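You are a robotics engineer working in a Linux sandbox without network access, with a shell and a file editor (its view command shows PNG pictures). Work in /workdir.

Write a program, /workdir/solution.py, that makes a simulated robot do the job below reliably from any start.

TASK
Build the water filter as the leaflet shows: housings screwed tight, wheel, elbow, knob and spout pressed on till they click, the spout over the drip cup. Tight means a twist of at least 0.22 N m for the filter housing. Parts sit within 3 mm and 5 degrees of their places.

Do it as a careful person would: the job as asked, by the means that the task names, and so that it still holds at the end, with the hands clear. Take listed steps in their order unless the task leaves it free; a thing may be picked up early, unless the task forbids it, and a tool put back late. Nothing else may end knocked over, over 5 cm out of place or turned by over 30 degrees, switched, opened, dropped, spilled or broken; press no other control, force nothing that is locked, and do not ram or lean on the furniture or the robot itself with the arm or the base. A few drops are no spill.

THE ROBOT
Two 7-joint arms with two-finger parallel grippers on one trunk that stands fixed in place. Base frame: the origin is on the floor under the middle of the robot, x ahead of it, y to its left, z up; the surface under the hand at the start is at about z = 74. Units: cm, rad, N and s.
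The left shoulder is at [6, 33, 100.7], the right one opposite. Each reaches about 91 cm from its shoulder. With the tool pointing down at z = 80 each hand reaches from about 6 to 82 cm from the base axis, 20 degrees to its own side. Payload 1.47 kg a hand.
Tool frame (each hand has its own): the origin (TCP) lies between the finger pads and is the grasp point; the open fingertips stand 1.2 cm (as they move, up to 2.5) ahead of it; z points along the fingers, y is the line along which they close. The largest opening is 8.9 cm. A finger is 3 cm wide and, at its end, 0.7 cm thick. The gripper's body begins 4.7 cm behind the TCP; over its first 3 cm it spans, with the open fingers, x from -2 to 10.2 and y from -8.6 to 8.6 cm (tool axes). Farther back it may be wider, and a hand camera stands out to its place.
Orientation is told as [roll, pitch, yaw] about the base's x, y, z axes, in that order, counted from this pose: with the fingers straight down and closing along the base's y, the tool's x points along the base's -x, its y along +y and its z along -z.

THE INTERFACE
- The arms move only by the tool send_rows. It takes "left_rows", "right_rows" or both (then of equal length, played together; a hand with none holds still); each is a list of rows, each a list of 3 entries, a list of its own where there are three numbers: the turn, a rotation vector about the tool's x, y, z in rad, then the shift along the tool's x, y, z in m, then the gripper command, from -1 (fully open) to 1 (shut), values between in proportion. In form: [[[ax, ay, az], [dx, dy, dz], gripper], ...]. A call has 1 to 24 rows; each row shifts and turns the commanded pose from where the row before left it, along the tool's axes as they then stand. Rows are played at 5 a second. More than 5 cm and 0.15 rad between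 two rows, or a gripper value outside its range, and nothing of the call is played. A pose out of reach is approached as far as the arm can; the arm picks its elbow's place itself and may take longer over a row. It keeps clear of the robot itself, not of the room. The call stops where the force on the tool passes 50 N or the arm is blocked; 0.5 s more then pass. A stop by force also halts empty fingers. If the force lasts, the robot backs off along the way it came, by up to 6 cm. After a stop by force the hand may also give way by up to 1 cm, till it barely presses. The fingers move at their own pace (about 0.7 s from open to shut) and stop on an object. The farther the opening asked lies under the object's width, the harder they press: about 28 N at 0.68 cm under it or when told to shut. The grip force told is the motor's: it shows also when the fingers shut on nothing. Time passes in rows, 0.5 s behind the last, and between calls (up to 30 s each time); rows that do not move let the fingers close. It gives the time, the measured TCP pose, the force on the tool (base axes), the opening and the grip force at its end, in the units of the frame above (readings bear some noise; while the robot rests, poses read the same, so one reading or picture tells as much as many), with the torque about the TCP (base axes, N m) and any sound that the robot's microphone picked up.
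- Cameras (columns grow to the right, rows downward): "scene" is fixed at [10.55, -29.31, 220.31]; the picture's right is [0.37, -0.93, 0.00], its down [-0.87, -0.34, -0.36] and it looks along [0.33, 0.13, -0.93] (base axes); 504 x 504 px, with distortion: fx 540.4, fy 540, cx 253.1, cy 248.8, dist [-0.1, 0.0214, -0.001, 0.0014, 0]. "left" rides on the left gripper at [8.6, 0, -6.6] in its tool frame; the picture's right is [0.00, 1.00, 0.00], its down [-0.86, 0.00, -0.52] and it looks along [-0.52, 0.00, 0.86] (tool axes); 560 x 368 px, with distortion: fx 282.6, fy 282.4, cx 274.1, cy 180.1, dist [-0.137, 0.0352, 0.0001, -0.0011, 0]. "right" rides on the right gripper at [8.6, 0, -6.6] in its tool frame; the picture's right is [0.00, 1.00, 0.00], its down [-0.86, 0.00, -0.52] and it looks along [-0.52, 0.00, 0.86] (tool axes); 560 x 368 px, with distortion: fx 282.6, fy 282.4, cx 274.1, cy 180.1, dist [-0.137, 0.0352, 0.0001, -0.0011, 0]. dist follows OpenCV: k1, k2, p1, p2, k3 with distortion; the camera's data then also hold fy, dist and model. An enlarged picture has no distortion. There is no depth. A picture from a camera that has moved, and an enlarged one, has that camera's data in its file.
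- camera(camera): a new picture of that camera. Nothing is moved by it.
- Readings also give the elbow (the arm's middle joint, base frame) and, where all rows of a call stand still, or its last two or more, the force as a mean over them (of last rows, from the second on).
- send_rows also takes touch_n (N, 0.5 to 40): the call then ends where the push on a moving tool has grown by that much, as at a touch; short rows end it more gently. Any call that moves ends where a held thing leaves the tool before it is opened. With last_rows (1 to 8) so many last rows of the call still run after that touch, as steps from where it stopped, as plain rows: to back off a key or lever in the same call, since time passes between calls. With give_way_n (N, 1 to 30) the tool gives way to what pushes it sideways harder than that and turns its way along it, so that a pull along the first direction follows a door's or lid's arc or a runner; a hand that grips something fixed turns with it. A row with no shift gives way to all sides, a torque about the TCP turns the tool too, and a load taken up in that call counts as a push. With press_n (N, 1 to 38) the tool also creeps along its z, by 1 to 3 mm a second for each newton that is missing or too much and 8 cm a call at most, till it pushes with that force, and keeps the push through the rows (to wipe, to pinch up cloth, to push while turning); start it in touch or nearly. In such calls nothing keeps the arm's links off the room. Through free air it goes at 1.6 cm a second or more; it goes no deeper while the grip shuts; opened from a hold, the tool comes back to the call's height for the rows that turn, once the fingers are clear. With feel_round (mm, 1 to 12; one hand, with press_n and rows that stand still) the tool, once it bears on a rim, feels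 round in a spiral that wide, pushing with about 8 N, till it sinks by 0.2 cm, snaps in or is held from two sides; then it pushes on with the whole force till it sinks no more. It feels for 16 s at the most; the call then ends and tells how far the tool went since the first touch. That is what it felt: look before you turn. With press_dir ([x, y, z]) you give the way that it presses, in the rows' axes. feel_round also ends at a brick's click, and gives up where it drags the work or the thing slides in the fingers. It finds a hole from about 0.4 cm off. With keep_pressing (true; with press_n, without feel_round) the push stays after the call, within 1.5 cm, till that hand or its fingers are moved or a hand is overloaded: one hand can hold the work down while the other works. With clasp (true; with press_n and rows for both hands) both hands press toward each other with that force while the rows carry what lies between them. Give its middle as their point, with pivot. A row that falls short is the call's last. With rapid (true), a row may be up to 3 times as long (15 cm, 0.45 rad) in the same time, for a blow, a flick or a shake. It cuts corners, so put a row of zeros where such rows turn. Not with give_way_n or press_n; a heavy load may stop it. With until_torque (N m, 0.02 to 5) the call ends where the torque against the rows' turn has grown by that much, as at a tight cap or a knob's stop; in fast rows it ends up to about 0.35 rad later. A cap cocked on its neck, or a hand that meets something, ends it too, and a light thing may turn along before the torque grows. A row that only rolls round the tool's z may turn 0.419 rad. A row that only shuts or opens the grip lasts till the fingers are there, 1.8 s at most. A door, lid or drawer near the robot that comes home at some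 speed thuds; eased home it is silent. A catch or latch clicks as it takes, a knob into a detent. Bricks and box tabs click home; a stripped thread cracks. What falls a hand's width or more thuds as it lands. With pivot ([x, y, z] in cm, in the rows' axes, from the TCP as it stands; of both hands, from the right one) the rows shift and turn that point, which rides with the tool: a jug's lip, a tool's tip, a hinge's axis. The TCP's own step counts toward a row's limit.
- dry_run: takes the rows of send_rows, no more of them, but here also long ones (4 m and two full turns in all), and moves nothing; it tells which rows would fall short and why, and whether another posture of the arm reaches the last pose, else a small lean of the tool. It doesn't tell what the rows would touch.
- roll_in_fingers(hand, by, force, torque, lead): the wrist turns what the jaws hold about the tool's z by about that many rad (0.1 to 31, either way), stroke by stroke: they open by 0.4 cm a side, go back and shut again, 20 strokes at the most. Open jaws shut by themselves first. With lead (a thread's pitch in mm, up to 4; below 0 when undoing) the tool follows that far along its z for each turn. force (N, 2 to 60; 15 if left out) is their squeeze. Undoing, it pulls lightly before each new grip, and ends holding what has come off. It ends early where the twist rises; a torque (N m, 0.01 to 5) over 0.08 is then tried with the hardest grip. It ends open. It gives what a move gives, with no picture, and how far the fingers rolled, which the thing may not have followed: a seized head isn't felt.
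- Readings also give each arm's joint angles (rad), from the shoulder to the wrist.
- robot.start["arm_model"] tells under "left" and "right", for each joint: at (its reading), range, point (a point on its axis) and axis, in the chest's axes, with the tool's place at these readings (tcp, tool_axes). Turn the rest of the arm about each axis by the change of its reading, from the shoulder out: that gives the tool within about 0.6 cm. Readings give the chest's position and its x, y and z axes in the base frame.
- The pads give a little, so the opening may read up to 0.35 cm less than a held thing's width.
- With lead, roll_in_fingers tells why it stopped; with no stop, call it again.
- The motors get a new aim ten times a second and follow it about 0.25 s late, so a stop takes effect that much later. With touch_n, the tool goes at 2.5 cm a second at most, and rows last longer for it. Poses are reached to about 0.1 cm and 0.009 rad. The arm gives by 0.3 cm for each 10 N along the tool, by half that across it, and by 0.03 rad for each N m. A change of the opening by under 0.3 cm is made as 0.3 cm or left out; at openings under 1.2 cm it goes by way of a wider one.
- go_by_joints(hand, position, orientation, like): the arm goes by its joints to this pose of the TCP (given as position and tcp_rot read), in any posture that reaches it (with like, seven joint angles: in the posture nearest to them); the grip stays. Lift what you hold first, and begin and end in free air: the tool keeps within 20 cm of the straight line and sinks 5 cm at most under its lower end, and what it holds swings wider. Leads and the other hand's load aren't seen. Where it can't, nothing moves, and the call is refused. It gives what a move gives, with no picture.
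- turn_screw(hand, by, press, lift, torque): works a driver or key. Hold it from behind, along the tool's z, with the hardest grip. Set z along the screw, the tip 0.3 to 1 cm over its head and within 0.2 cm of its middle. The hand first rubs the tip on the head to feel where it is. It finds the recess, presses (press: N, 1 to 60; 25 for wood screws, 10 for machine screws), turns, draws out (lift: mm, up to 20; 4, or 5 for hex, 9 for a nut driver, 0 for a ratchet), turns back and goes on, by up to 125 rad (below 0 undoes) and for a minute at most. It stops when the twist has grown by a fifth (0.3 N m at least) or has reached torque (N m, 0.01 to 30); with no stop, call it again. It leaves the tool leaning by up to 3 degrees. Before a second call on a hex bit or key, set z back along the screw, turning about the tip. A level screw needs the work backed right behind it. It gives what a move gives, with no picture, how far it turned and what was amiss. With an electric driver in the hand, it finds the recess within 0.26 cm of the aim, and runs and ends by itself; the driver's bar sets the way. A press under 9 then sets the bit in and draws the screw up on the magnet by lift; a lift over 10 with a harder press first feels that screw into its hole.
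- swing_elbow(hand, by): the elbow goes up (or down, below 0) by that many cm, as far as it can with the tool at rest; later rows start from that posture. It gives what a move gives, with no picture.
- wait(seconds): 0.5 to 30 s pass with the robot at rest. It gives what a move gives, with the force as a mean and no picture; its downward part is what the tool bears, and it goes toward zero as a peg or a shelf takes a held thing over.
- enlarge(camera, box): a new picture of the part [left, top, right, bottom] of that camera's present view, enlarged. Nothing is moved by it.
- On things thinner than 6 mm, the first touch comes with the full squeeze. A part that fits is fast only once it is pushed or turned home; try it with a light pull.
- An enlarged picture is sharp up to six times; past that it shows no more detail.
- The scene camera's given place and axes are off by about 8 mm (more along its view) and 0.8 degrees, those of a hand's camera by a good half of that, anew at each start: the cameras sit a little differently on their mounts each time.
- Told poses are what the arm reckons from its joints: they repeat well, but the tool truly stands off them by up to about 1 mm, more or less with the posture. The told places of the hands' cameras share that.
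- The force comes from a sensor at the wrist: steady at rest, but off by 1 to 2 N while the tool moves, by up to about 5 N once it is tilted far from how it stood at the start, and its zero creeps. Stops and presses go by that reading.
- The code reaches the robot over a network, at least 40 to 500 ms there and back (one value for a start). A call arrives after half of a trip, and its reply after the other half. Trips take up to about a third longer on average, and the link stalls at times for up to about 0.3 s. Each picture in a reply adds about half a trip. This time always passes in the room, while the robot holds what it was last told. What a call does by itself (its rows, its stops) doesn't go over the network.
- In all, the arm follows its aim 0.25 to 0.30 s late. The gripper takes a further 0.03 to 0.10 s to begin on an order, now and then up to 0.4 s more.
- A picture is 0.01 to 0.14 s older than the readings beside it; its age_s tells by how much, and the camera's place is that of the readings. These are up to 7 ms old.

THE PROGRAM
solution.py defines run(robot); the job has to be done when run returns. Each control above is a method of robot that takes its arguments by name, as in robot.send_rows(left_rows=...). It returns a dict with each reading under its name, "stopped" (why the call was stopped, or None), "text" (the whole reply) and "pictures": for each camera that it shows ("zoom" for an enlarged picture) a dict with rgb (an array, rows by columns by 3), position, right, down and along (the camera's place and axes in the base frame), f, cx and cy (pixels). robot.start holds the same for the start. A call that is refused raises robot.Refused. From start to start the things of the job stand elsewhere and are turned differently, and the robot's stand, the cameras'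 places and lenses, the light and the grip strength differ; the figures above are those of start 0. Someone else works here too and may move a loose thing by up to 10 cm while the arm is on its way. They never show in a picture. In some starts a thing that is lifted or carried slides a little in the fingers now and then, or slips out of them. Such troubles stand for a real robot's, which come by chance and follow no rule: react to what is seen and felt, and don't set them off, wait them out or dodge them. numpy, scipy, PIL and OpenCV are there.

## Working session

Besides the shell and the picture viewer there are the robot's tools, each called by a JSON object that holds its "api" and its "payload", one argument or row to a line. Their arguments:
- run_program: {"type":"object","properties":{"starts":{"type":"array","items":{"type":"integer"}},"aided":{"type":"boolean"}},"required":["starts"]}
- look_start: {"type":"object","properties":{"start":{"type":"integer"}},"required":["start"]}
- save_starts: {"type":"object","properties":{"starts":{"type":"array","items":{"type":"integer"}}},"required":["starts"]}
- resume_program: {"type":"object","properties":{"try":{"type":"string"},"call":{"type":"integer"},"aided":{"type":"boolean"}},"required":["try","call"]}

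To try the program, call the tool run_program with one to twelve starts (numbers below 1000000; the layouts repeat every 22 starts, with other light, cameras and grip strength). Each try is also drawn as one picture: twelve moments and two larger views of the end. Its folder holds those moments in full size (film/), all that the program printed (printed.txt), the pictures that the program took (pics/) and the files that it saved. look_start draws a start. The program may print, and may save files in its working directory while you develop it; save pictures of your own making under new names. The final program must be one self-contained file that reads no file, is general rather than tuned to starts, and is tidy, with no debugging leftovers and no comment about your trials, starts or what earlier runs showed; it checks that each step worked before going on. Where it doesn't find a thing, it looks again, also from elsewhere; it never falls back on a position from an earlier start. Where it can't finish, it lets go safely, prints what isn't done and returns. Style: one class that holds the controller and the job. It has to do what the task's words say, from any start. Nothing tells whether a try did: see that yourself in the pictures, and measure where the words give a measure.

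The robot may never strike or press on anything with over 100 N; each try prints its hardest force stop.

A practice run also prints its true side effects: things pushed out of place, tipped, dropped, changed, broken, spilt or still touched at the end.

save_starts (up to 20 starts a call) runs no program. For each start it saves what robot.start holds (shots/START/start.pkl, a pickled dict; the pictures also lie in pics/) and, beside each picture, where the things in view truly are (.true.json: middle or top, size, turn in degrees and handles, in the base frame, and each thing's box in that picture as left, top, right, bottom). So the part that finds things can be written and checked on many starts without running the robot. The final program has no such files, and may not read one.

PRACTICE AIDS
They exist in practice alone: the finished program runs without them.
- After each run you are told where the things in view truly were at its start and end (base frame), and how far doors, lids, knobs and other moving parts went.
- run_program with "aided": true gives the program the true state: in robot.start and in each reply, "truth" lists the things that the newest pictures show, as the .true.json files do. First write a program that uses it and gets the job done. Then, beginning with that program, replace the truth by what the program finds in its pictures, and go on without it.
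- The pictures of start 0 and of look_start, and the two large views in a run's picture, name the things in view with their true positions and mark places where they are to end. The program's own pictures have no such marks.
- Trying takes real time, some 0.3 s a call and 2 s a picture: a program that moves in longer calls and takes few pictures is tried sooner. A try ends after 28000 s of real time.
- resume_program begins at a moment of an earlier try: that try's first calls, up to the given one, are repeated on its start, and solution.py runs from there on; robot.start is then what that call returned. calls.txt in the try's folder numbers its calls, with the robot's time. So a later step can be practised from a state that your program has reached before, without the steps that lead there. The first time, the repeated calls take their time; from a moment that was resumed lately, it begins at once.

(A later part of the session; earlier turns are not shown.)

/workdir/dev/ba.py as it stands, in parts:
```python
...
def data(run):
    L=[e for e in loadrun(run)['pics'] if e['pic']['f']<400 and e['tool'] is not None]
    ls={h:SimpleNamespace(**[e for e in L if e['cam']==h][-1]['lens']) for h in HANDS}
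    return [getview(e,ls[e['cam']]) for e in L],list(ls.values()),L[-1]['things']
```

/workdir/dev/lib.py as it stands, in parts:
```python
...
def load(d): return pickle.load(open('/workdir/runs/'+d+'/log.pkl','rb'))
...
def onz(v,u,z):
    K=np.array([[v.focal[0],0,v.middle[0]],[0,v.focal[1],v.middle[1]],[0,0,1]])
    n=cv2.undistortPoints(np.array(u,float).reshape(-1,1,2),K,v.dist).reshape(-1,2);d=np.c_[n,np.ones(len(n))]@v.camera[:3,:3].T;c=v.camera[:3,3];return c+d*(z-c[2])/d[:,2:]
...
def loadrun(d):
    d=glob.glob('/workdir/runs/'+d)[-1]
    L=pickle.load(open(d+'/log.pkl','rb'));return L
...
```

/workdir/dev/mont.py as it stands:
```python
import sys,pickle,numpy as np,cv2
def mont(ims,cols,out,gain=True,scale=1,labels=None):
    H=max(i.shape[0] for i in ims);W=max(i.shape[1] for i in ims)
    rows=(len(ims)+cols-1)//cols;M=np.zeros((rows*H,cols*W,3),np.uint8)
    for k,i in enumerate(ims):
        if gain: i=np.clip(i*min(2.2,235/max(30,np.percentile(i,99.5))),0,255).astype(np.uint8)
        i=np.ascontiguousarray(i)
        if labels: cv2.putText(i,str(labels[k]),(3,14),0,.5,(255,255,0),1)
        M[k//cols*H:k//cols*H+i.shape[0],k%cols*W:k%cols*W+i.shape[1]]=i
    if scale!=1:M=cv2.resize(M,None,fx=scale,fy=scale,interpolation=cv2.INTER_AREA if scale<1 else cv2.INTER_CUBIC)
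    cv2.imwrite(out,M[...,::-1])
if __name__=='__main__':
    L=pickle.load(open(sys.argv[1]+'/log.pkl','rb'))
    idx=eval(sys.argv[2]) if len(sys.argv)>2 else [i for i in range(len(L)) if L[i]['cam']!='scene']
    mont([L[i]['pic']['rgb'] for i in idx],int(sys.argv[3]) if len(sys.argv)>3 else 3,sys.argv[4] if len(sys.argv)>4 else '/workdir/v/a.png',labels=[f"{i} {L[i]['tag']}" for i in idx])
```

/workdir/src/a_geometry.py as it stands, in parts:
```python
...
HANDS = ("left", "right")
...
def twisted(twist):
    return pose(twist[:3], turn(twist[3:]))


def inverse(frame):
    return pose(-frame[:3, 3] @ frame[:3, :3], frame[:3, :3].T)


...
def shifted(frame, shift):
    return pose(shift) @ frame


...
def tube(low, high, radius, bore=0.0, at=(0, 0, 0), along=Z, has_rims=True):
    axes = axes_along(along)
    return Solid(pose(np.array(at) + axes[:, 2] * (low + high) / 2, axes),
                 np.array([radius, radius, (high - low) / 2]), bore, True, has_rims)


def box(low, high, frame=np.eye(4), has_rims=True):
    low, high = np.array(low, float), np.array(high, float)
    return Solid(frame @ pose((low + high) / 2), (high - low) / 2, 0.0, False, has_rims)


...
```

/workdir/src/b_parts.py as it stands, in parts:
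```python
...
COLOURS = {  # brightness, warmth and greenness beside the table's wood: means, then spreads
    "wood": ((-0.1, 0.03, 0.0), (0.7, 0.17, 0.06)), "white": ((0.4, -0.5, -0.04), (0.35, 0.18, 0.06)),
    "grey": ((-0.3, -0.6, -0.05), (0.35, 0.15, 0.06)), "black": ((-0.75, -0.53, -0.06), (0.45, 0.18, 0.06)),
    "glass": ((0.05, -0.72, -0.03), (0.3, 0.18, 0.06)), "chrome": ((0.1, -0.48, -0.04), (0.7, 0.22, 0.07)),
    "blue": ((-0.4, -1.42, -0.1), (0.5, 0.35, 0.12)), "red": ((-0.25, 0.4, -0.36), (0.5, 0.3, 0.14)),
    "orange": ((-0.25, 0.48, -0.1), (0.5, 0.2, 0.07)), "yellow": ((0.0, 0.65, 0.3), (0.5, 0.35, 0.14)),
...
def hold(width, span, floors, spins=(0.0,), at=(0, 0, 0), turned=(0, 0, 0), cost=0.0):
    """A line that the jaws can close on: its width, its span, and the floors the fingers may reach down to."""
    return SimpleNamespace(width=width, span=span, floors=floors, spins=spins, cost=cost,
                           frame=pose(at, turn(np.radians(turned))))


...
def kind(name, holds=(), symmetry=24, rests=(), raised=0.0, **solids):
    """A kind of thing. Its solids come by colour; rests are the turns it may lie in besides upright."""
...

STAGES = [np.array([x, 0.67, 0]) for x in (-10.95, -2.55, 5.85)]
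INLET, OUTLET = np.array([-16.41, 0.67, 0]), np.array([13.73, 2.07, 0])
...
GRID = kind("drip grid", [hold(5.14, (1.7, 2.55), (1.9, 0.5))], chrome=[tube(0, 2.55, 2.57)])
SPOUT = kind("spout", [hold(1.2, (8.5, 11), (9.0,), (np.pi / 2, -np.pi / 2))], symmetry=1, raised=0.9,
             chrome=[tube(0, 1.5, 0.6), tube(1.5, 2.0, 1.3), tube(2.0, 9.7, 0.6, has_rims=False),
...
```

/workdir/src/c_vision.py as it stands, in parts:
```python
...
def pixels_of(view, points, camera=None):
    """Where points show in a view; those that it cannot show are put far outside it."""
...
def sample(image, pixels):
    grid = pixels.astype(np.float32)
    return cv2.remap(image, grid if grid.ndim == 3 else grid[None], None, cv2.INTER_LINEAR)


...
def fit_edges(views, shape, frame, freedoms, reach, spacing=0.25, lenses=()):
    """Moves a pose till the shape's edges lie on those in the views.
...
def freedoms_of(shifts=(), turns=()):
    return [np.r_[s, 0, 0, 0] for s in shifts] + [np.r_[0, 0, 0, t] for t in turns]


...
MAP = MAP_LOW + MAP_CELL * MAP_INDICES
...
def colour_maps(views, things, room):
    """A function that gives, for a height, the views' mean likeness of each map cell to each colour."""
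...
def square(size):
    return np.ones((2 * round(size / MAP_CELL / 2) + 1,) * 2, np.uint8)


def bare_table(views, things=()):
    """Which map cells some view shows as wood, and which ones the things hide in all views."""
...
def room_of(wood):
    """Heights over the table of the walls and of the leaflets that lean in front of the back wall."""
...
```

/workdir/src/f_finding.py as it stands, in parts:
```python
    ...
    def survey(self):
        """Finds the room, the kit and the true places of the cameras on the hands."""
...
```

```bash
cd /workdir; python - <<'E'
p='src/b_parts.py';s=open(p).read()
a=s.index("STAGES = [");b=s.index("SPOUT = kind(")
s=s[:a]+'''STAGES = [np.array([x, 0.6, 0]) for x in (-10.83, -2.53, 5.77)]
INLET, OUTLET = np.array([-16.22, 0.6, 0]), np.array([13.59, 2.0, 0])
VALVE, HOLDER = np.array([16.02, -2.79, 0]), np.array([13.59, -8.4, 0])
SIDE, OTHER_SIDE, OVER = (0, 90, 0), (0, -90, 0), (0, 180, 0)

BASE = kind("base", symmetry=1,
            white=[box((-18.02, -4.75, 0.45), (18.02, 4.75, 2.52)), box((-17.7, -4.44, 2.5), (17.7, 4.44, 2.8), has_rims=False),
                   tube(2.8, 4.7, 1.09, 0.6, OUTLET), tube(2.8, 4.32, 0.99, 0.48, INLET),
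                   tube(0.3, 1.4, 3.43, 2.96, HOLDER), tube(0.3, 0.7, 2.96, at=HOLDER, has_rims=False),
                   *(tube(2.8, 4.29, 2.24, 1.93, at) for at in STAGES)],
            blue=[tube(2.8, 4.57, 0.61, at=at) for at in STAGES],
            chrome=[tube(2.8, 3.2, 0.86, at=VALVE), tube(3.2, 4.23, 0.4, at=VALVE)])
RING = kind("sealing ring", [hold(0.98, (0.08, 0.5), (0.08,), (0, np.pi), Y * 2.26)], raised=1.2,
            red=[tube(0, 0.4, 2.78, 2.32)])
SEDIMENT, CARBON, MINERAL = (
    kind(f"{name} cartridge", [hold(3.56, (4.4, 7), (4.4,)), hold(3.56, (2.4, 5), (2.4,), cost=1.0)], rests=[SIDE],
         **{colour: [tube(0, 6.87, 1.78, 0.64)]})
    for name, colour in (("sediment", "white"), ("carbon", "black"), ("mineral", "orange")))
CAP = kind("cartridge cap", [hold(1.38, (1.1, 2.15), (1.1,)), hold(4.32, (0.25, 1), (0.25,), cost=1.0)],
           blue=[tube(0, 0.98, 2.16), tube(0.98, 2.12, 0.68)])
HOUSING = kind("filter housing", [hold(5.5, (7.1, 9.25), (7.1,)), hold(5.38, (3.6, 6.2), (3.6,), cost=1.0),
                                  hold(5.38, (-3.4, -0.8), (-3.4,), turned=OVER, cost=2.0)], rests=[SIDE],
               glass=[tube(0, 6.97, 2.69)], white=[tube(6.97, 9.3, 2.75), tube(9.3, 10.72, 0.59)])
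BAR = kind("top bar", [hold(2.56, (1.2, 2.75), (1.2,), np.arange(6) * np.pi / 6)], symmetry=2,
           blue=[tube(0, 2.72, 1.3, 0.64), *(solid for side in (-1, 1) for solid in (
               tube(0, 1.12, 1.3, 0.64, X * side * 8.3), box((side * 4.15 - 3.1, -0.79, 0.1), (side * 4.15 + 3.1, 0.79, 1.04))))])
KNOB = kind("knob", [hold(2.34, (0.5, 2.0), (0.5,)), hold(2.34, (-1.5, 0), (-1.5,), turned=OVER, cost=2.0)],
            rests=[SIDE], green=[tube(0, 1.98, 1.17)])
WHEEL = kind("wheel", [hold(3.2, (1.1, 2.1), (1.1, 0.5)), hold(3.2, (-2.05, -1.05), (-2.05, -2.7), turned=OVER, cost=2.0),
                       hold(2.15, (-0.5, 0.5), (-0.7,), at=Z * 1.07, turned=(90, 0, 0), cost=2.5)],
             rests=[SIDE, OVER], yellow=[tube(0, 1.0, 0.59), tube(1.0, 2.11, 1.61)])
ELBOW = kind("elbow", [hold(1.8, (1.6, 3.5), (1.6,), (np.pi / 2, -np.pi / 2)),
                       hold(3.3, (2.0, 3.35), (1.6, 1.0, 0.4), (0, np.pi), Y * 0.74, cost=0.5),
                       *(hold(3.3, (-0.6, 0.6), (-0.75,), (0, np.pi), (0, 0.74, 2.67), side, 1.5) for side in (SIDE, OTHER_SIDE)),
                       *(hold(3.55, (-0.45, 0.45), (-0.75,), (np.pi / 2, -np.pi / 2), Z * 1.78, side, 2.5) for side in (SIDE, OTHER_SIDE))],
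             symmetry=1, rests=[SIDE, OTHER_SIDE],
             grey=[tube(0, 1.27, 0.5), tube(1.27, 3.55, 0.9), tube(0.6, 2.05, 0.63, at=Z * 2.67, along=Y),
                   tube(2.05, 2.39, 0.73, at=Z * 2.67, along=Y)])
COLLAR = kind("spout collar", [hold(3.54, (0.25, 1.3), (0.25,))], chrome=[tube(0, 1.3, 1.75, 1.13), tube(1.3, 1.92, 1.42, 1.13)])
CUP = kind("drip cup", [hold(5.82, (0.9, 2.15), (0.9,))], grey=[tube(0, 2.13, 2.91, 2.6), tube(0, 0.3, 2.6)])
GRID = kind("drip grid", [hold(5.1, (1.7, 2.55), (1.9, 0.5))], chrome=[tube(0, 2.5, 2.54)])
'''+s[b:]
open(p,'w').write(s)
E
cd dev; cat > t20.py <<'E'
from ba import *
P,cal=pickle.load(open('ba2.pkl','rb'))
for r,(B0,es) in zip(('025_start26','025_start31'),cal):
    vs,ls,th=data(r);B=[f for n,f in th if n=='base'][0]
    d=np.array([np.linalg.norm(v.told[:3,3]-B[:3,3]) for v in vs])
    k=[i for i,v in enumerate(vs) if v.told[2,3]<96 and v.hand=='left'][0];kr=k+14
    far=[v for v in vs[:k] if np.linalg.norm(v.told[:3,3]-B[:3,3])>32];mid=[v for v in vs[:k] if 22<np.linalg.norm(v.told[:3,3]-B[:3,3])<=32]
    print(r,k,len(far),len(mid));print(np.array(es)*[1,1,1,20,20,20])
    for name,sub in (('old',far+mid),('mid',mid),('mid+2',mid+[vs[i] for i in(k+4,k+5,kr+4,kr+5)]),('all+2',far+mid+[vs[i] for i in(k+4,k+5,kr+4,kr+5)]),('all+4',far+mid+[vs[i] for i in(k+2,k+3,k+8,k+9,kr+2,kr+3,kr+8,kr+9)])):
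        for l in ls:l.error=np.zeros(6)
        F=B
        for reach in (.8,.3,.15): F=fit_edges(sub,BASE.shape,F,freedoms_of([X,Y],[Z*.03]),reach,.3,ls)[0]
        print(name,(F-B0)[:2,3],*[((l.error-e)*[1,1,1,20,20,20]).round(2) for l,e in zip(ls,es)])
E
python t20.py
```

```text
025_start26 17 10 7
[[-0.038 -0.071 -0.161  0.063 -0.097  0.018]
 [ 0.135  0.064 -0.044  0.127  0.019 -0.027]]
old [-0.001  0.01 ] [-0.04  0.09 -0.01  0.05  0.03  0.01] [ 0.01  0.01 -0.05  0.   -0.    0.  ]
mid [0.002 0.021] [ 0.02  0.11 -0.03  0.07 -0.01  0.03] [-0.03  0.06 -0.01  0.05  0.02  0.03]
mid+2 [-0.006  0.001] [-0.01  0.01 -0.01  0.01  0.    0.  ] [-0.01  0.01  0.    0.02  0.01  0.  ]
all+2 [-0.006 -0.003] [-0.04  0.03 -0.    0.02  0.03  0.01] [-0.   -0.   -0.02 -0.01  0.   -0.  ]
all+4 [-0.003  0.005] [-0.02  0.01 -0.    0.01  0.02 -0.  ] [-0.02  0.01 -0.04  0.    0.01 -0.  ]
025_start31 16 10 6
[[-0.414  0.11  -0.497 -0.186  0.     0.13 ]
 [-0.163 -0.238  0.449 -0.056  0.028  0.043]]
old [-0.008  0.016] [ 0.67  0.41  0.25  0.2  -0.27 -0.12] [-0.   -0.01 -0.01 -0.01 -0.   -0.01]
mid [0.    0.022] [ 0.6   0.61  0.34  0.35 -0.22  0.07] [ 0.09 -0.   -0.01  0.01 -0.09  0.11]
mid+2 [0.008 0.014] [ 0.04 -0.23 -0.01 -0.17 -0.03  0.02] [-0.02  0.01  0.01  0.02  0.01  0.  ]
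all+2 [0.003 0.006] [ 0.03 -0.06  0.02 -0.01 -0.01 -0.02] [-0.02  0.    0.    0.    0.01 -0.01]
all+4 [0.007 0.007] [-0.04  0.06  0.02  0.05  0.03 -0.03] [-0.01  0.01 -0.01  0.01  0.01 -0.  ]
```

```bash
cd /workdir/dev; cat > t21.py <<'E'
from ba import *
P,cal=pickle.load(open('ba2.pkl','rb'));rng=np.random.default_rng(0)
for r,(B0,es) in zip(('025_start26','025_start31'),cal):
    vs,ls,th=data(r);B=[f for n,f in th if n=='base'][0]
    k=[i for i,v in enumerate(vs) if v.told[2,3]<96 and v.hand=='left'][0];kr=k+14
    far=[v for v in vs[:k] if np.linalg.norm(v.told[:3,3]-B[:3,3])>32];mid=[v for v in vs[:k] if 22<np.linalg.norm(v.told[:3,3]-B[:3,3])<=32]
    sub=far+mid+[vs[i] for i in(k+4,k+5,kr+4,kr+5)]
    for v in sub: v.true=v.told@twisted(es[HANDS.index(v.hand)])
    errs=rng.normal(size=(8,2,6))*np.array([.35]*3+[.006]*3)
    for sched in ((.8,.3,.15),(1.5,.8,.4,.2),(.8,.8,.4,.4,.2),(.5,.5,.3,.2)):
      out=[];t=time.time()
      for E in errs:
        for v in sub: v.told=v.true@inverse(twisted(E[HANDS.index(v.hand)]))
        for l in ls:l.error=np.zeros(6)
        F=shifted(B0,[.3,-.2,0])
        for reach in sched: F,fo=fit_edges(sub,BASE.shape,F,freedoms_of([X,Y],[Z*.03]),reach,.4,ls)
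        out.append('%.2f/%.2f'%(max(np.abs((l.error-e)[:3]).max() for l,e in zip(ls,E)),fo))
      print(r,sched,*out,round((time.time()-t)/8,1))
E
python t21.py
```

```text
025_start26 (0.8, 0.3, 0.15) 0.04/0.47 0.04/0.47 0.04/0.47 0.04/0.47 0.04/0.47 0.04/0.47 0.04/0.47 0.04/0.47 1.6
025_start26 (1.5, 0.8, 0.4, 0.2) 0.04/0.47 0.04/0.47 0.04/0.47 0.04/0.47 0.04/0.47 0.04/0.47 0.04/0.47 0.04/0.47 2.1
025_start26 (0.8, 0.8, 0.4, 0.4, 0.2) 0.04/0.47 0.04/0.47 0.04/0.47 0.04/0.47 0.04/0.47 0.04/0.47 0.04/0.47 0.04/0.47 2.8
025_start26 (0.5, 0.5, 0.3, 0.2) 0.04/0.47 0.04/0.47 0.04/0.47 0.04/0.47 0.04/0.47 0.04/0.47 0.04/0.47 0.04/0.47 2.1
025_start31 (0.8, 0.3, 0.15) 0.06/0.41 0.07/0.41 0.07/0.41 0.07/0.41 0.07/0.41 0.06/0.41 0.07/0.41 0.07/0.41 1.6
025_start31 (1.5, 0.8, 0.4, 0.2) 0.06/0.41 0.07/0.41 0.06/0.41 0.07/0.41 0.07/0.41 0.06/0.41 0.07/0.41 0.07/0.41 2.1
025_start31 (0.8, 0.8, 0.4, 0.4, 0.2) 0.06/0.41 0.07/0.41 0.06/0.41 0.07/0.41 0.07/0.41 0.06/0.41 0.07/0.41 0.07/0.41 2.6
025_start31 (0.5, 0.5, 0.3, 0.2) 0.06/0.41 0.07/0.41 0.07/0.41 0.07/0.41 0.07/0.41 0.06/0.41 0.07/0.41 0.07/0.41 2.2
```

```bash
cd /workdir; sed -n '/call 274/,/FAILURE/p' runs/024*/out.txt | sed 's/  */ /g;s/\[ /[/g' | grep -v -e 'TRUE' -e ' pic ' | cut -c1-330; grep -n "go_by" runs/024*/calls.txt | sed -n '/^31[0-9]/p' | cut -c1-300
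```

```text
 CHECKPOINT cartridge cap call 274 t 548.0
 TAKE filter housing left cost 2.6 lean 30 w 5.52 [46.18 40.03 76.76]
275 send l p [36.23 30. 104.85] F [-0.1 -0.6 -0.1] M [0.08 -0.02 0. ] g 7.88 0.1 
 route right [112, 112, 112]
276 go_b r p [53.39 -24.21 104.99] F [0.1 -0.3 0.4] M [0.06 0.04 -0.01] g 2.16 0.1 
277 go_b r p [36.25 -29.97 104.85] F [0.2 -0.1 0.2] M [0.02 0.05 0. ] g 2.16 0.1 
 route left [81, 90, 91]
278 go_b l p [46.01 30.23 84.24] F [-0.2 -0.2 -0.1] M [0.03 -0.04 0.02] g 7.88 0.0 
 refit filter housing [0.12 -0.16 0. ] 0.72
280 send l {'touch_n': 12} p [46.13 30.17 80.82] F [-0.1 -0.1 -0.5] M [0.07 -0.03 0.03] g 7.88 0.0 
281 send l {'touch_n': 6} p [46.21 30.1 77.3 ] F [0. -0.3 0. ] M [0.02 -0.02 0.04] g 7.88 0.0 
282 send l p [46.2 30.1 77.3] F [0. -0.3 -0.3] M [0.06 -0.02 0.05] g 5.36 26.7 
283 send l p [46.19 30.08 84.33] F [0.3 -0.2 -0.9] M [0. 0.01 0.08] g 5.36 27.1 
 route left [81, 81, 87]
284 go_b l p [50.02 18.45 87.29] F [-0.5 0. -0.5] M [-0.04 -0.08 -0.01] g 5.36 26.2 
285 go_b l p [61.06 7.11 103.69] F [0.6 -0.5 -0.9] M [0.04 0.09 -0.05] g 5.36 26.5 
286 go_b l p [65.41 3.08 97.83] F [0.4 -0.5 -1.3] M [0.01 0.05 -0.03] g 5.36 26.7 
 refit base [0.01 0.01 0. ] 0.76
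 load [0.26 0.04 -0.07] [-0. 0.01 0. ] 0.68
 load [0.25 0.04 -0.13] [-0. 0. 0.] 0.69
 off [-0.02 -0.19 -10.22]
288 send l {'touch_n': 8} p [65.44 3.04 95.45] F [0.4 -0.5 -0.8] M [0.05 0.07 -0.04] g 5.36 26.7 
 refit base [0.04 -0.01 0. ] 0.79
 load [-0.06 0.03 -0.03] [-0. -0. 0.] 0.69
 load [-0.05 0.02 -0.11] [-0. -0.01 0. ] 0.7
 off [0.03 -0.07 -7.9 ]
290 send l {'touch_n': 8} p [65.53 2.97 95.47] F [0.4 -0.3 -0.6] M [0.04 0.06 -0.04] g 5.36 26.4 
291 send l {'touch_n': 5} p [65.44 2.97 90.77] F [0.2 -0.5 -0.4] M [0.08 0.03 -0.02] g 5.36 27.1 
292 send l {'touch_n': 5} p [65.45 2.97 87.82] F [0.5 -0.7 0.5] M [0.09 0.09 -0.04] g 5.36 27.2 stopped in row 16 (left hand): TOUCH
 height [-0.01 -0. 0.27]
293 send l p [65.46 2.98 87.82] F [0.2 -0.4 0.3] M [0.06 0.04 -0.02] g 6.37 0.0 
294 send l p [65.43 3.03 94.76] F [0.4 -0.6 0.1] M [0.07 0.06 -0.03] g 6.37 0.1 
 TAKE filter housing left cost 0.1 lean 0 w 5.52 [65.45 2.61 78.04]
295 send l p [65.44 3.01 94.78] F [0.4 -0.6 0.2] M [0.08 0.06 -0.03] g 7.88 0.0 
 route left [38, 49, 56]
296 go_b l p [65.49 2.6 94.31] F [-0.6 -0.7 -0.1] M [0.09 -0.08 0. ] g 7.88 0.0 
 refit filter housing [-0.03 -0.1 0. ] 0.65
298 send l {'touch_n': 12} p [65.37 2.47 90.78] F [-0.4 -0.6 -0.2] M [0.08 -0.06 0.01] g 7.88 0.1 
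299 send l {'touch_n': 6} p [65.43 2.54 87.3 ] F [-0.4 -0.8 -0.5] M [0.12 -0.05 0.01] g 7.88 0.0 
300 send l p [65.4 2.53 87.35] F [-0.5 -0.7 -0.3] M [0.1 -0.06 0.01] g 5.36 26.7 
{'stopped': 'the twist at the wrist rose to the torque asked for', 't': 672.8, 'fingers rolled': 18.919, 'strokes': 8, 'pictures': {}}
301 roll l {'by': 31, 'torque': 0.3, 'lead': 1.8} p [65.44 2.41 86.9 ] F [-0.4 -0.7 -0.3] M [0.12 -0.06 0.02] g 6.81 0.2 fingers rolled: 18.919 strokes: 8 stopped: the twist at the wrist rose to the torque asked for
302 send l p [65.44 2.41 86.9 ] F [-0.2 -0.5 -0.2] M [0.08 -0.03 0.01] g 6.81 0.0 
303 send l p [65.47 2.48 93.9 ] F [-0.4 -0.9 -0.6] M [0.14 -0.07 0.01] g 6.81 0.0 
 refit filter housing [-0.04 -0.14 0. ] 0.64
 SEATED filter housing
305 send r p [36.21 -29.95 104.82] F [0. 0. 0.2] M [0. 0.02 0. ] g 2.16 0.2 
 CHECKPOINT filter housing call 305 t 678.6
 TAKE filter housing left cost 3.6 lean 60 w 5.52 [64.01 29.16 76.76]
306 send l p [65.49 2.49 93.91] F [-0.4 -0.9 -0.3] M [0.13 -0.07 0. ] g 7.88 0.1 
 route left [52, 62, 67]
307 go_b l p [66.18 19.87 90.89] F [-0.7 -0.4 -0.4] M [0.1 -0.09 -0.03] g 7.88 0.0 
308 go_b l p [66.21 19.92 84.94] F [-1.1 -0.2 -0.4] M [0.05 -0.14 -0.05] g 7.88 0.1 
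 refit filter housing [-0.03 0.05 0. ] 0.75
310 send l {'touch_n': 12} p [66.15 19.92 81.26] F [-0.3 -0.6 0. ] M [0.07 -0.05 -0.01] g 7.88 0.1 
311 send l {'touch_n': 6} p [66.16 19.93 77.89] F [-0.7 -0.6 -0.2] M [0.09 -0.11 -0.04] g 7.88 0.1 
312 send l p [66.15 19.91 77.88] F [-0.9 -0.5 -0.2] M [0.09 -0.14 -0.07] g 5.36 26.8 
313 send l p [66.17 19.92 84.87] F [-0.7 -0.6 -1. ] M [0.07 -0.1 -0.04] g 5.36 26.9 
 route left [78, 87, 92]
REFUSED go_by_joints it found no way there; nothing moved
 refused it found no way there; nothing moved
 route left [78, 87, 92]
REFUSED go_by_joints it found no way there; nothing moved
 refused it found no way there; nothing moved
 route left [78, 87, 92]
314 go_b l p [66.15 19.92 90.66] F [-0.5 -0.8 -1.3] M [0.11 -0.09 -0.03] g 5.36 26.6 
REFUSED go_by_joints it found no way there; nothing moved
 refused it found no way there; nothing moved
 FAILURE the left arm found no way
314:314 697.0 s go_by_joints
316:316 701.7 s go_by_joints
317:317 704.0 s go_by_joints
```

```bash
cd /workdir/dev; python - <<'E'
from lib import *
ims=[]
for n in (23,22,24,25,28,29,33,35,38):
    L=loadrun('01[12]_start%d'%n)['pics'];e=L[7]
    ims.append(cv2.imdecode(e['pic']['rgb'],1));print(n,np.round(e['pic']['position']),np.round(e['pic']['down'],1),end=';')
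mont(ims,3,'../v/a.png',scale=.85)
E
```

```text
23 [ 46.  28. 116.] [-0.7  0.7  0.1];22 [ 46.  28. 116.] [-0.7  0.7  0.1];24 [ 46.  28. 116.] [-0.7  0.7  0.1];25 [ 46.  28. 116.] [-0.7  0.7  0.1];28 [ 46.  28. 116.] [-0.7  0.7  0.1];29 [ 46.  28. 116.] [-0.7  0.7  0.1];33 [ 46.  28. 116.] [-0.7  0.7  0.1];35 [ 46.  28. 116.] [-0.7  0.7  0.1];38 [ 46.  28. 116.] [-0.7  0.7  0.1];
```

View /workdir/v/a.png

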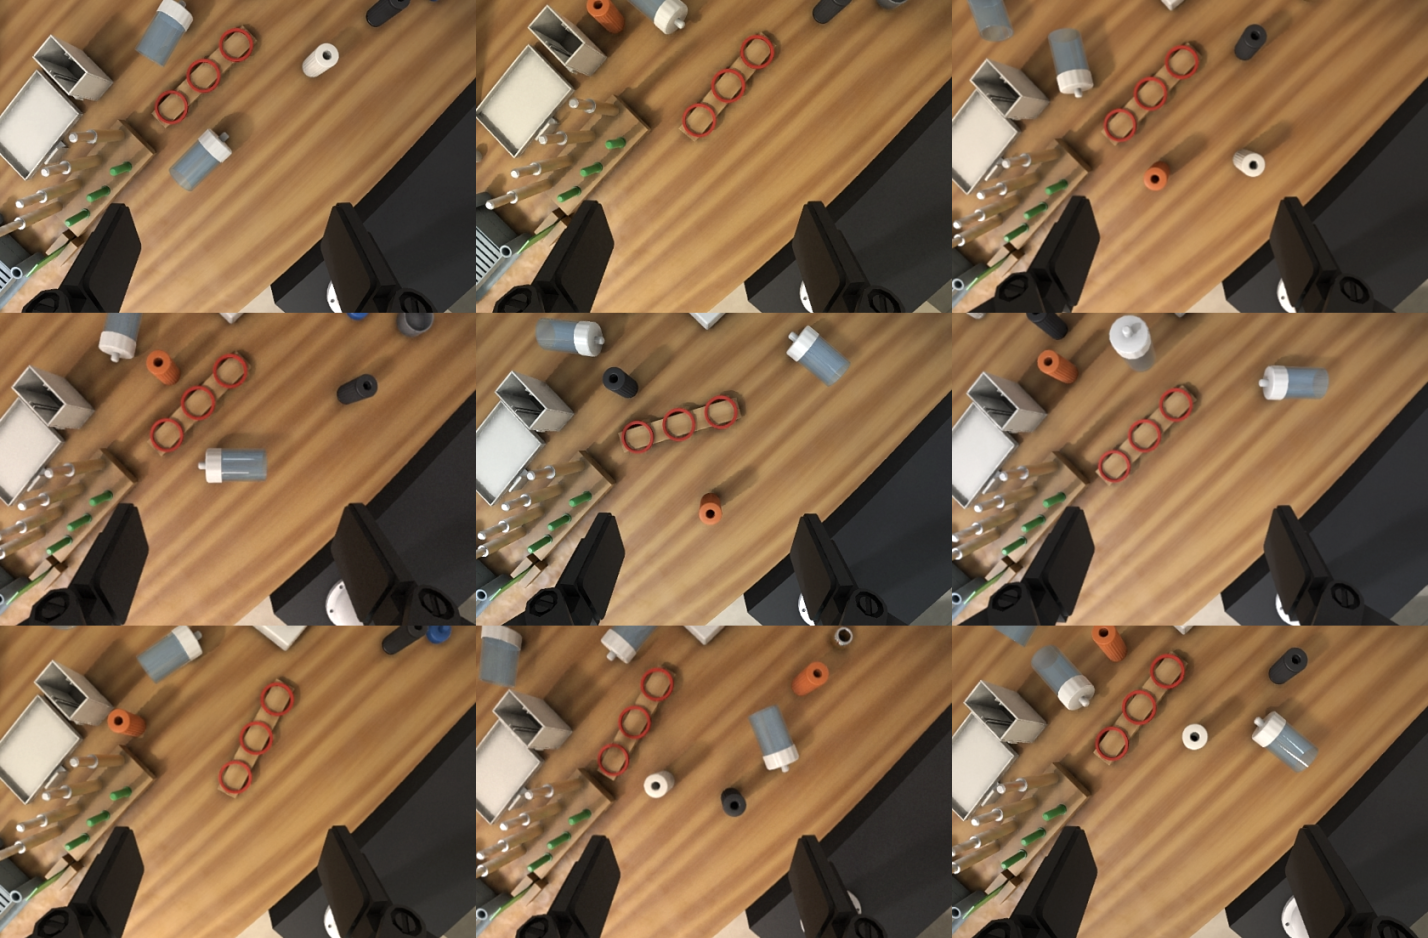

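```bash
cd /workdir/dev; python - <<'E'
from ba import *
vs,ls,th=data('024*')
ims=[]
for i in (7,6,5,23,24):
    v=vs[i];print(i,v.told[:3,3])
    row=[]
    for h in (0,5,10,14):
        g=np.stack(np.meshgrid(np.arange(80,38,-.2),np.arange(62,34,-.2),indexing='ij'),-1);P=np.dstack([g,0*g[...,0]+74+h])
        im=sample(v.raw,pixels_of(v,P)).copy();im[0::50]=(0,255,255);im[:,10::50]=(0,255,255);row.append(im)
    ims.append(np.hstack(row))
mont(ims[:4],2,'../v/a.png',scale=1.3)
vs,ls,th=data('024*')
cv2.imwrite('../v/b.png',np.hstack([vs[i].raw[...,::-1] for i in (7,22,23)]))
E
```

```text
7 [ 56.14  17.89 113.44]
6 [ 62.78  12.93 106.19]
5 [ 69.73  40.22 113.4 ]
23 [57.92 41.24 91.37]
24 [ 58.63  32.76 107.94]
```

View /workdir/v/b.png

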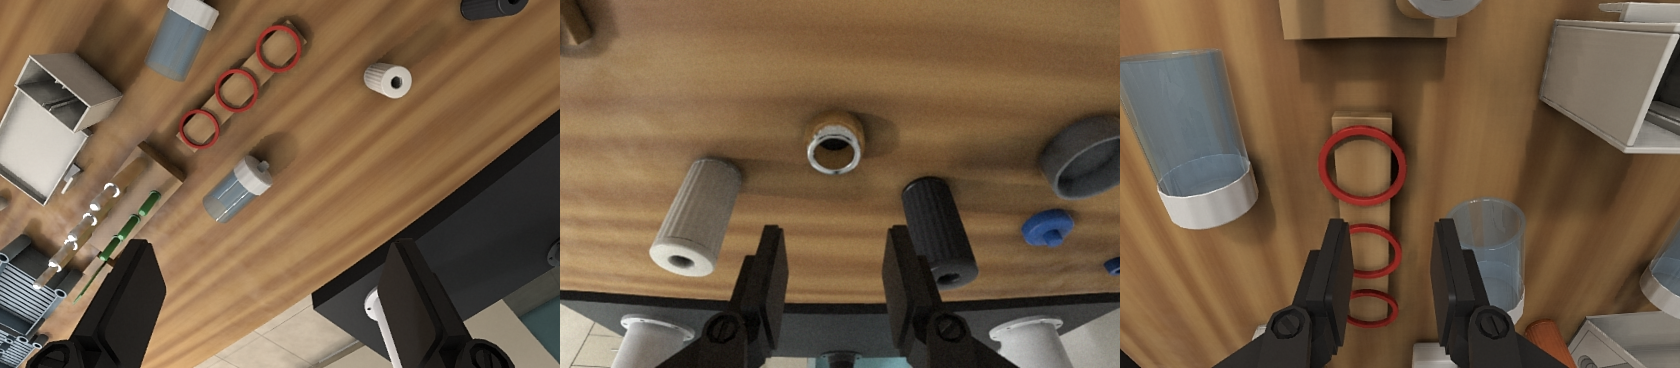

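```bash
cd /workdir/dev; python - <<'E'
from ba import *
L,vs,ls=survey(23)
v=vs[7];im=cv2.resize(v.raw[20:300,0:260],None,fx=3.2,fy=3.2,interpolation=cv2.INTER_CUBIC)
def px(p): return tuple(int(a) for a in (pixels_of(v,np.array([p],float))[0]-[0,20])*3.2)
for x,y in((58,43),(58,48),(52,43),(66,40),(70,44)):
    for h in range(0,21,5): cv2.circle(im,px((x,y,74+h)),2,(0,255,255),-1)
    cv2.putText(im,'%d,%d'%(x,y),px((x,y,74)),0,.4,(0,255,255))
cv2.imwrite('../v/b.png',im[...,::-1])
E
```

```text
(no output)
```

View /workdir/v/b.png

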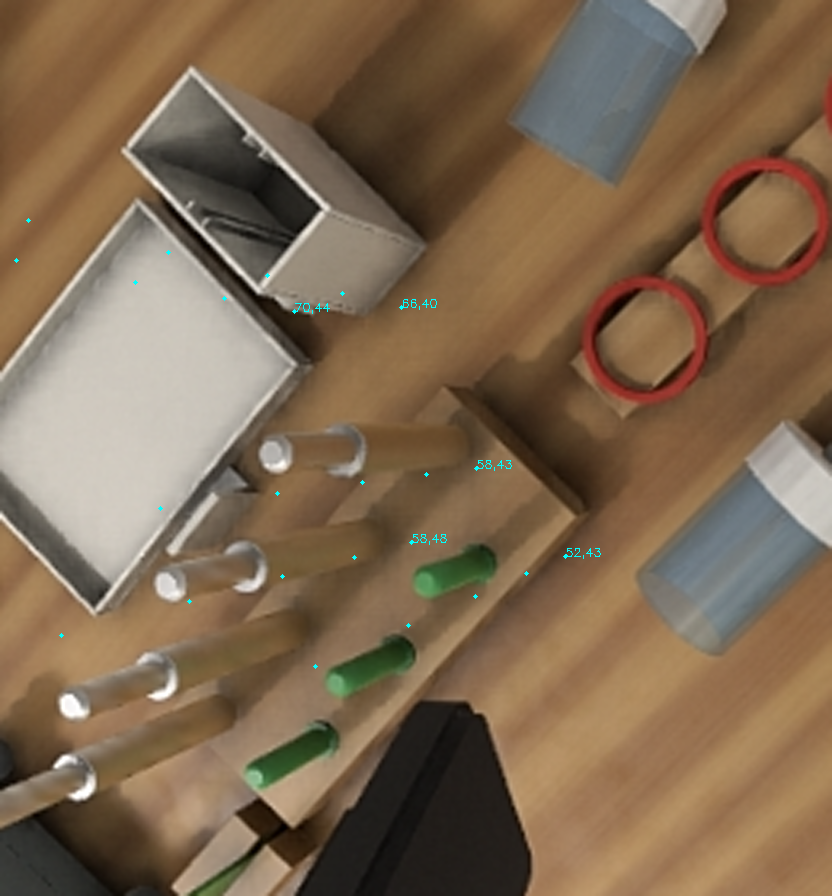

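```bash
cd /workdir/dev; cat > t22.py <<'E'
from ba import *
L,vs,ls=survey(23);v=vs[7]
u=lambda *a:np.array(a,float)/3.2+[0,20]
print(onz(v,u((445,388),(575,520),(285,822),(478,565),(397,655),(320,740),(455,442),(365,535),(290,625),(215,712)),76.4)[:,:2].round(1).tolist())
for h in(7,8,9):print(h,onz(v,u((427,582),(338,683),(256,776)),74+h)[:,:2].round(1).tolist())
for h in(14,15,16):print(h,onz(v,u((275,453),(170,583),(74,705)),74+h)[:,:2].round(1).tolist())
for n in range(22,42):
    L,vs,ls=survey(n);room=room_of(bare_table(vs)[0]);m=colour_maps(vs[:8],[],room*0)
    g=cv2.blur(np.float32(m(6)[list(COLOURS).index('green')]),(2,2))*(MAP[...,1]>34)*(MAP[...,0]<66)
    pk=np.argwhere((g==cv2.dilate(g,square(3)))&(g>25))
    print(n,'wall',MAP[80,np.argmax(room[80]==0),1].round(1),[(*MAP[a,b].round(1).tolist(),int(g[a,b])) for a,b in sorted(pk,key=lambda c:c[1])[:3]],'rings',max(t['centre'][1] for t in L['truth'] if 'ring' in t['name']))
E
python t22.py
```

```text
Traceback (most recent call last):
  File "/workdir/dev/t22.py", line 4, in <module>
    print(onz(v,u((445,388),(575,520),(285,822),(478,565),(397,655),(320,740),(455,442),(365,535),(290,625),(215,712)),76.4)[:,:2].round(1).tolist())
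          ~~~^^^^^^^^^^^^^^^^^^^^^^^^^^^^^^^^^^^^^^^^^^^^^^^^^^^^^^^^^^^^^^^^^^^^^^^^^^^^^^^^^^^^^^^^^^^^^^^^^^^^^^^^^^^^^^^
  File "/workdir/dev/lib.py", line 28, in onz
    n=cv2.undistortPoints(np.array(u,float).reshape(-1,1,2),K,v.dist).reshape(-1,2);d=np.c_[n,np.ones(len(n))]@v.camera[:3,:3].T;c=v.camera[:3,3];return c+d*(z-c[2])/d[:,2:]
                                                                                                               ^^^^^^^^
AttributeError: 'types.SimpleNamespace' object has no attribute 'camera'
```

```bash
cd /workdir/dev; sed -i 's/v\.camera\[/camera_in(v)[/g; s/K,v\.dist)/K,np.array(v.dist))/' lib.py; python t22.py
```

```text
[[60.9, 40.5], [52.5, 40.6], [53.0, 62.3], [54.3, 45.4], [54.3, 51.4], [54.4, 57.5], [58.9, 42.0], [59.2, 48.2], [59.1, 54.3], [59.1, 60.6]]
7 [[54.4, 45.4], [54.4, 51.6], [54.4, 57.7]]
8 [[54.2, 44.9], [54.2, 50.9], [54.2, 56.8]]
9 [[53.9, 44.4], [53.9, 50.2], [54.0, 56.0]]
14 [[59.4, 42.6], [59.4, 48.8], [59.3, 55.1]]
15 [[58.9, 42.1], [58.9, 48.0], [58.9, 54.1]]
16 [[58.4, 41.6], [58.4, 47.3], [58.4, 53.1]]
22 wall -59.2 [(54.8, 40.4, 122), (54.8, 46.4, 138), (54.8, 52.4, 126)] rings 28.2
23 wall -54.4 [(54.4, 45.2, 147), (54.8, 51.6, 151), (54.8, 58.0, 137)] rings 32.5
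24 wall -49.2 [(54.8, 50.4, 155), (54.8, 56.8, 136), (54.0, 59.2, 93)] rings 35.5
25 wall -49.2 [(54.8, 50.4, 149), (54.0, 54.0, 104), (54.8, 56.8, 146)] rings 35.5
26 wall -49.2 [(54.4, 50.4, 134), (54.8, 56.8, 133), (54.0, 60.0, 88)] rings 37.1
27 wall -49.2 [(54.0, 48.4, 133), (54.8, 50.4, 132), (54.0, 54.0, 105)] rings 31.5
28 wall -49.2 [(54.8, 50.4, 162), (54.8, 56.4, 141), (54.8, 62.8, 138)] rings 36.2
29 wall -49.2 [(54.8, 50.4, 134), (54.8, 56.8, 145), (54.8, 62.8, 133)] rings 39.5
30 wall -49.2 [(54.8, 50.4, 126), (54.8, 56.8, 135), (54.8, 63.2, 124)] rings 37.9
31 wall -49.2 [(54.8, 50.4, 128), (54.8, 56.4, 135), (54.0, 59.2, 101)] rings 36.4
32 wall -49.2 [(54.8, 50.4, 141), (54.8, 56.8, 140), (55.2, 63.2, 124)] rings 31.5
33 wall -54.0 [(54.8, 45.6, 148), (54.8, 51.6, 143), (54.8, 58.0, 140)] rings 30.2
34 wall -49.2 [(54.8, 50.4, 141), (54.8, 56.8, 150), (54.0, 59.2, 91)] rings 35.9
35 wall -49.2 [(54.0, 48.4, 113), (54.8, 50.4, 140), (54.0, 54.0, 100)] rings 39.8
36 wall -49.2 [(54.8, 50.4, 151), (54.8, 56.8, 126), (54.8, 62.8, 117)] rings 34.2
37 wall -49.2 [(54.8, 50.4, 137), (54.8, 56.8, 142), (54.8, 63.2, 137)] rings 38.8
38 wall -49.2 [(54.8, 50.4, 156), (54.8, 56.4, 141), (54.8, 62.8, 136)] rings 35.8
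39 wall -54.4 [(54.8, 45.2, 132), (54.0, 49.2, 115), (54.8, 51.6, 138)] rings 30.4
40 wall -59.2 [(54.8, 40.4, 144), (54.8, 46.4, 150), (54.8, 52.8, 130)] rings 27.2
41 wall -49.2 [(54.8, 50.4, 146), (55.2, 56.8, 141), (54.0, 59.6, 85)] rings 31.1
```

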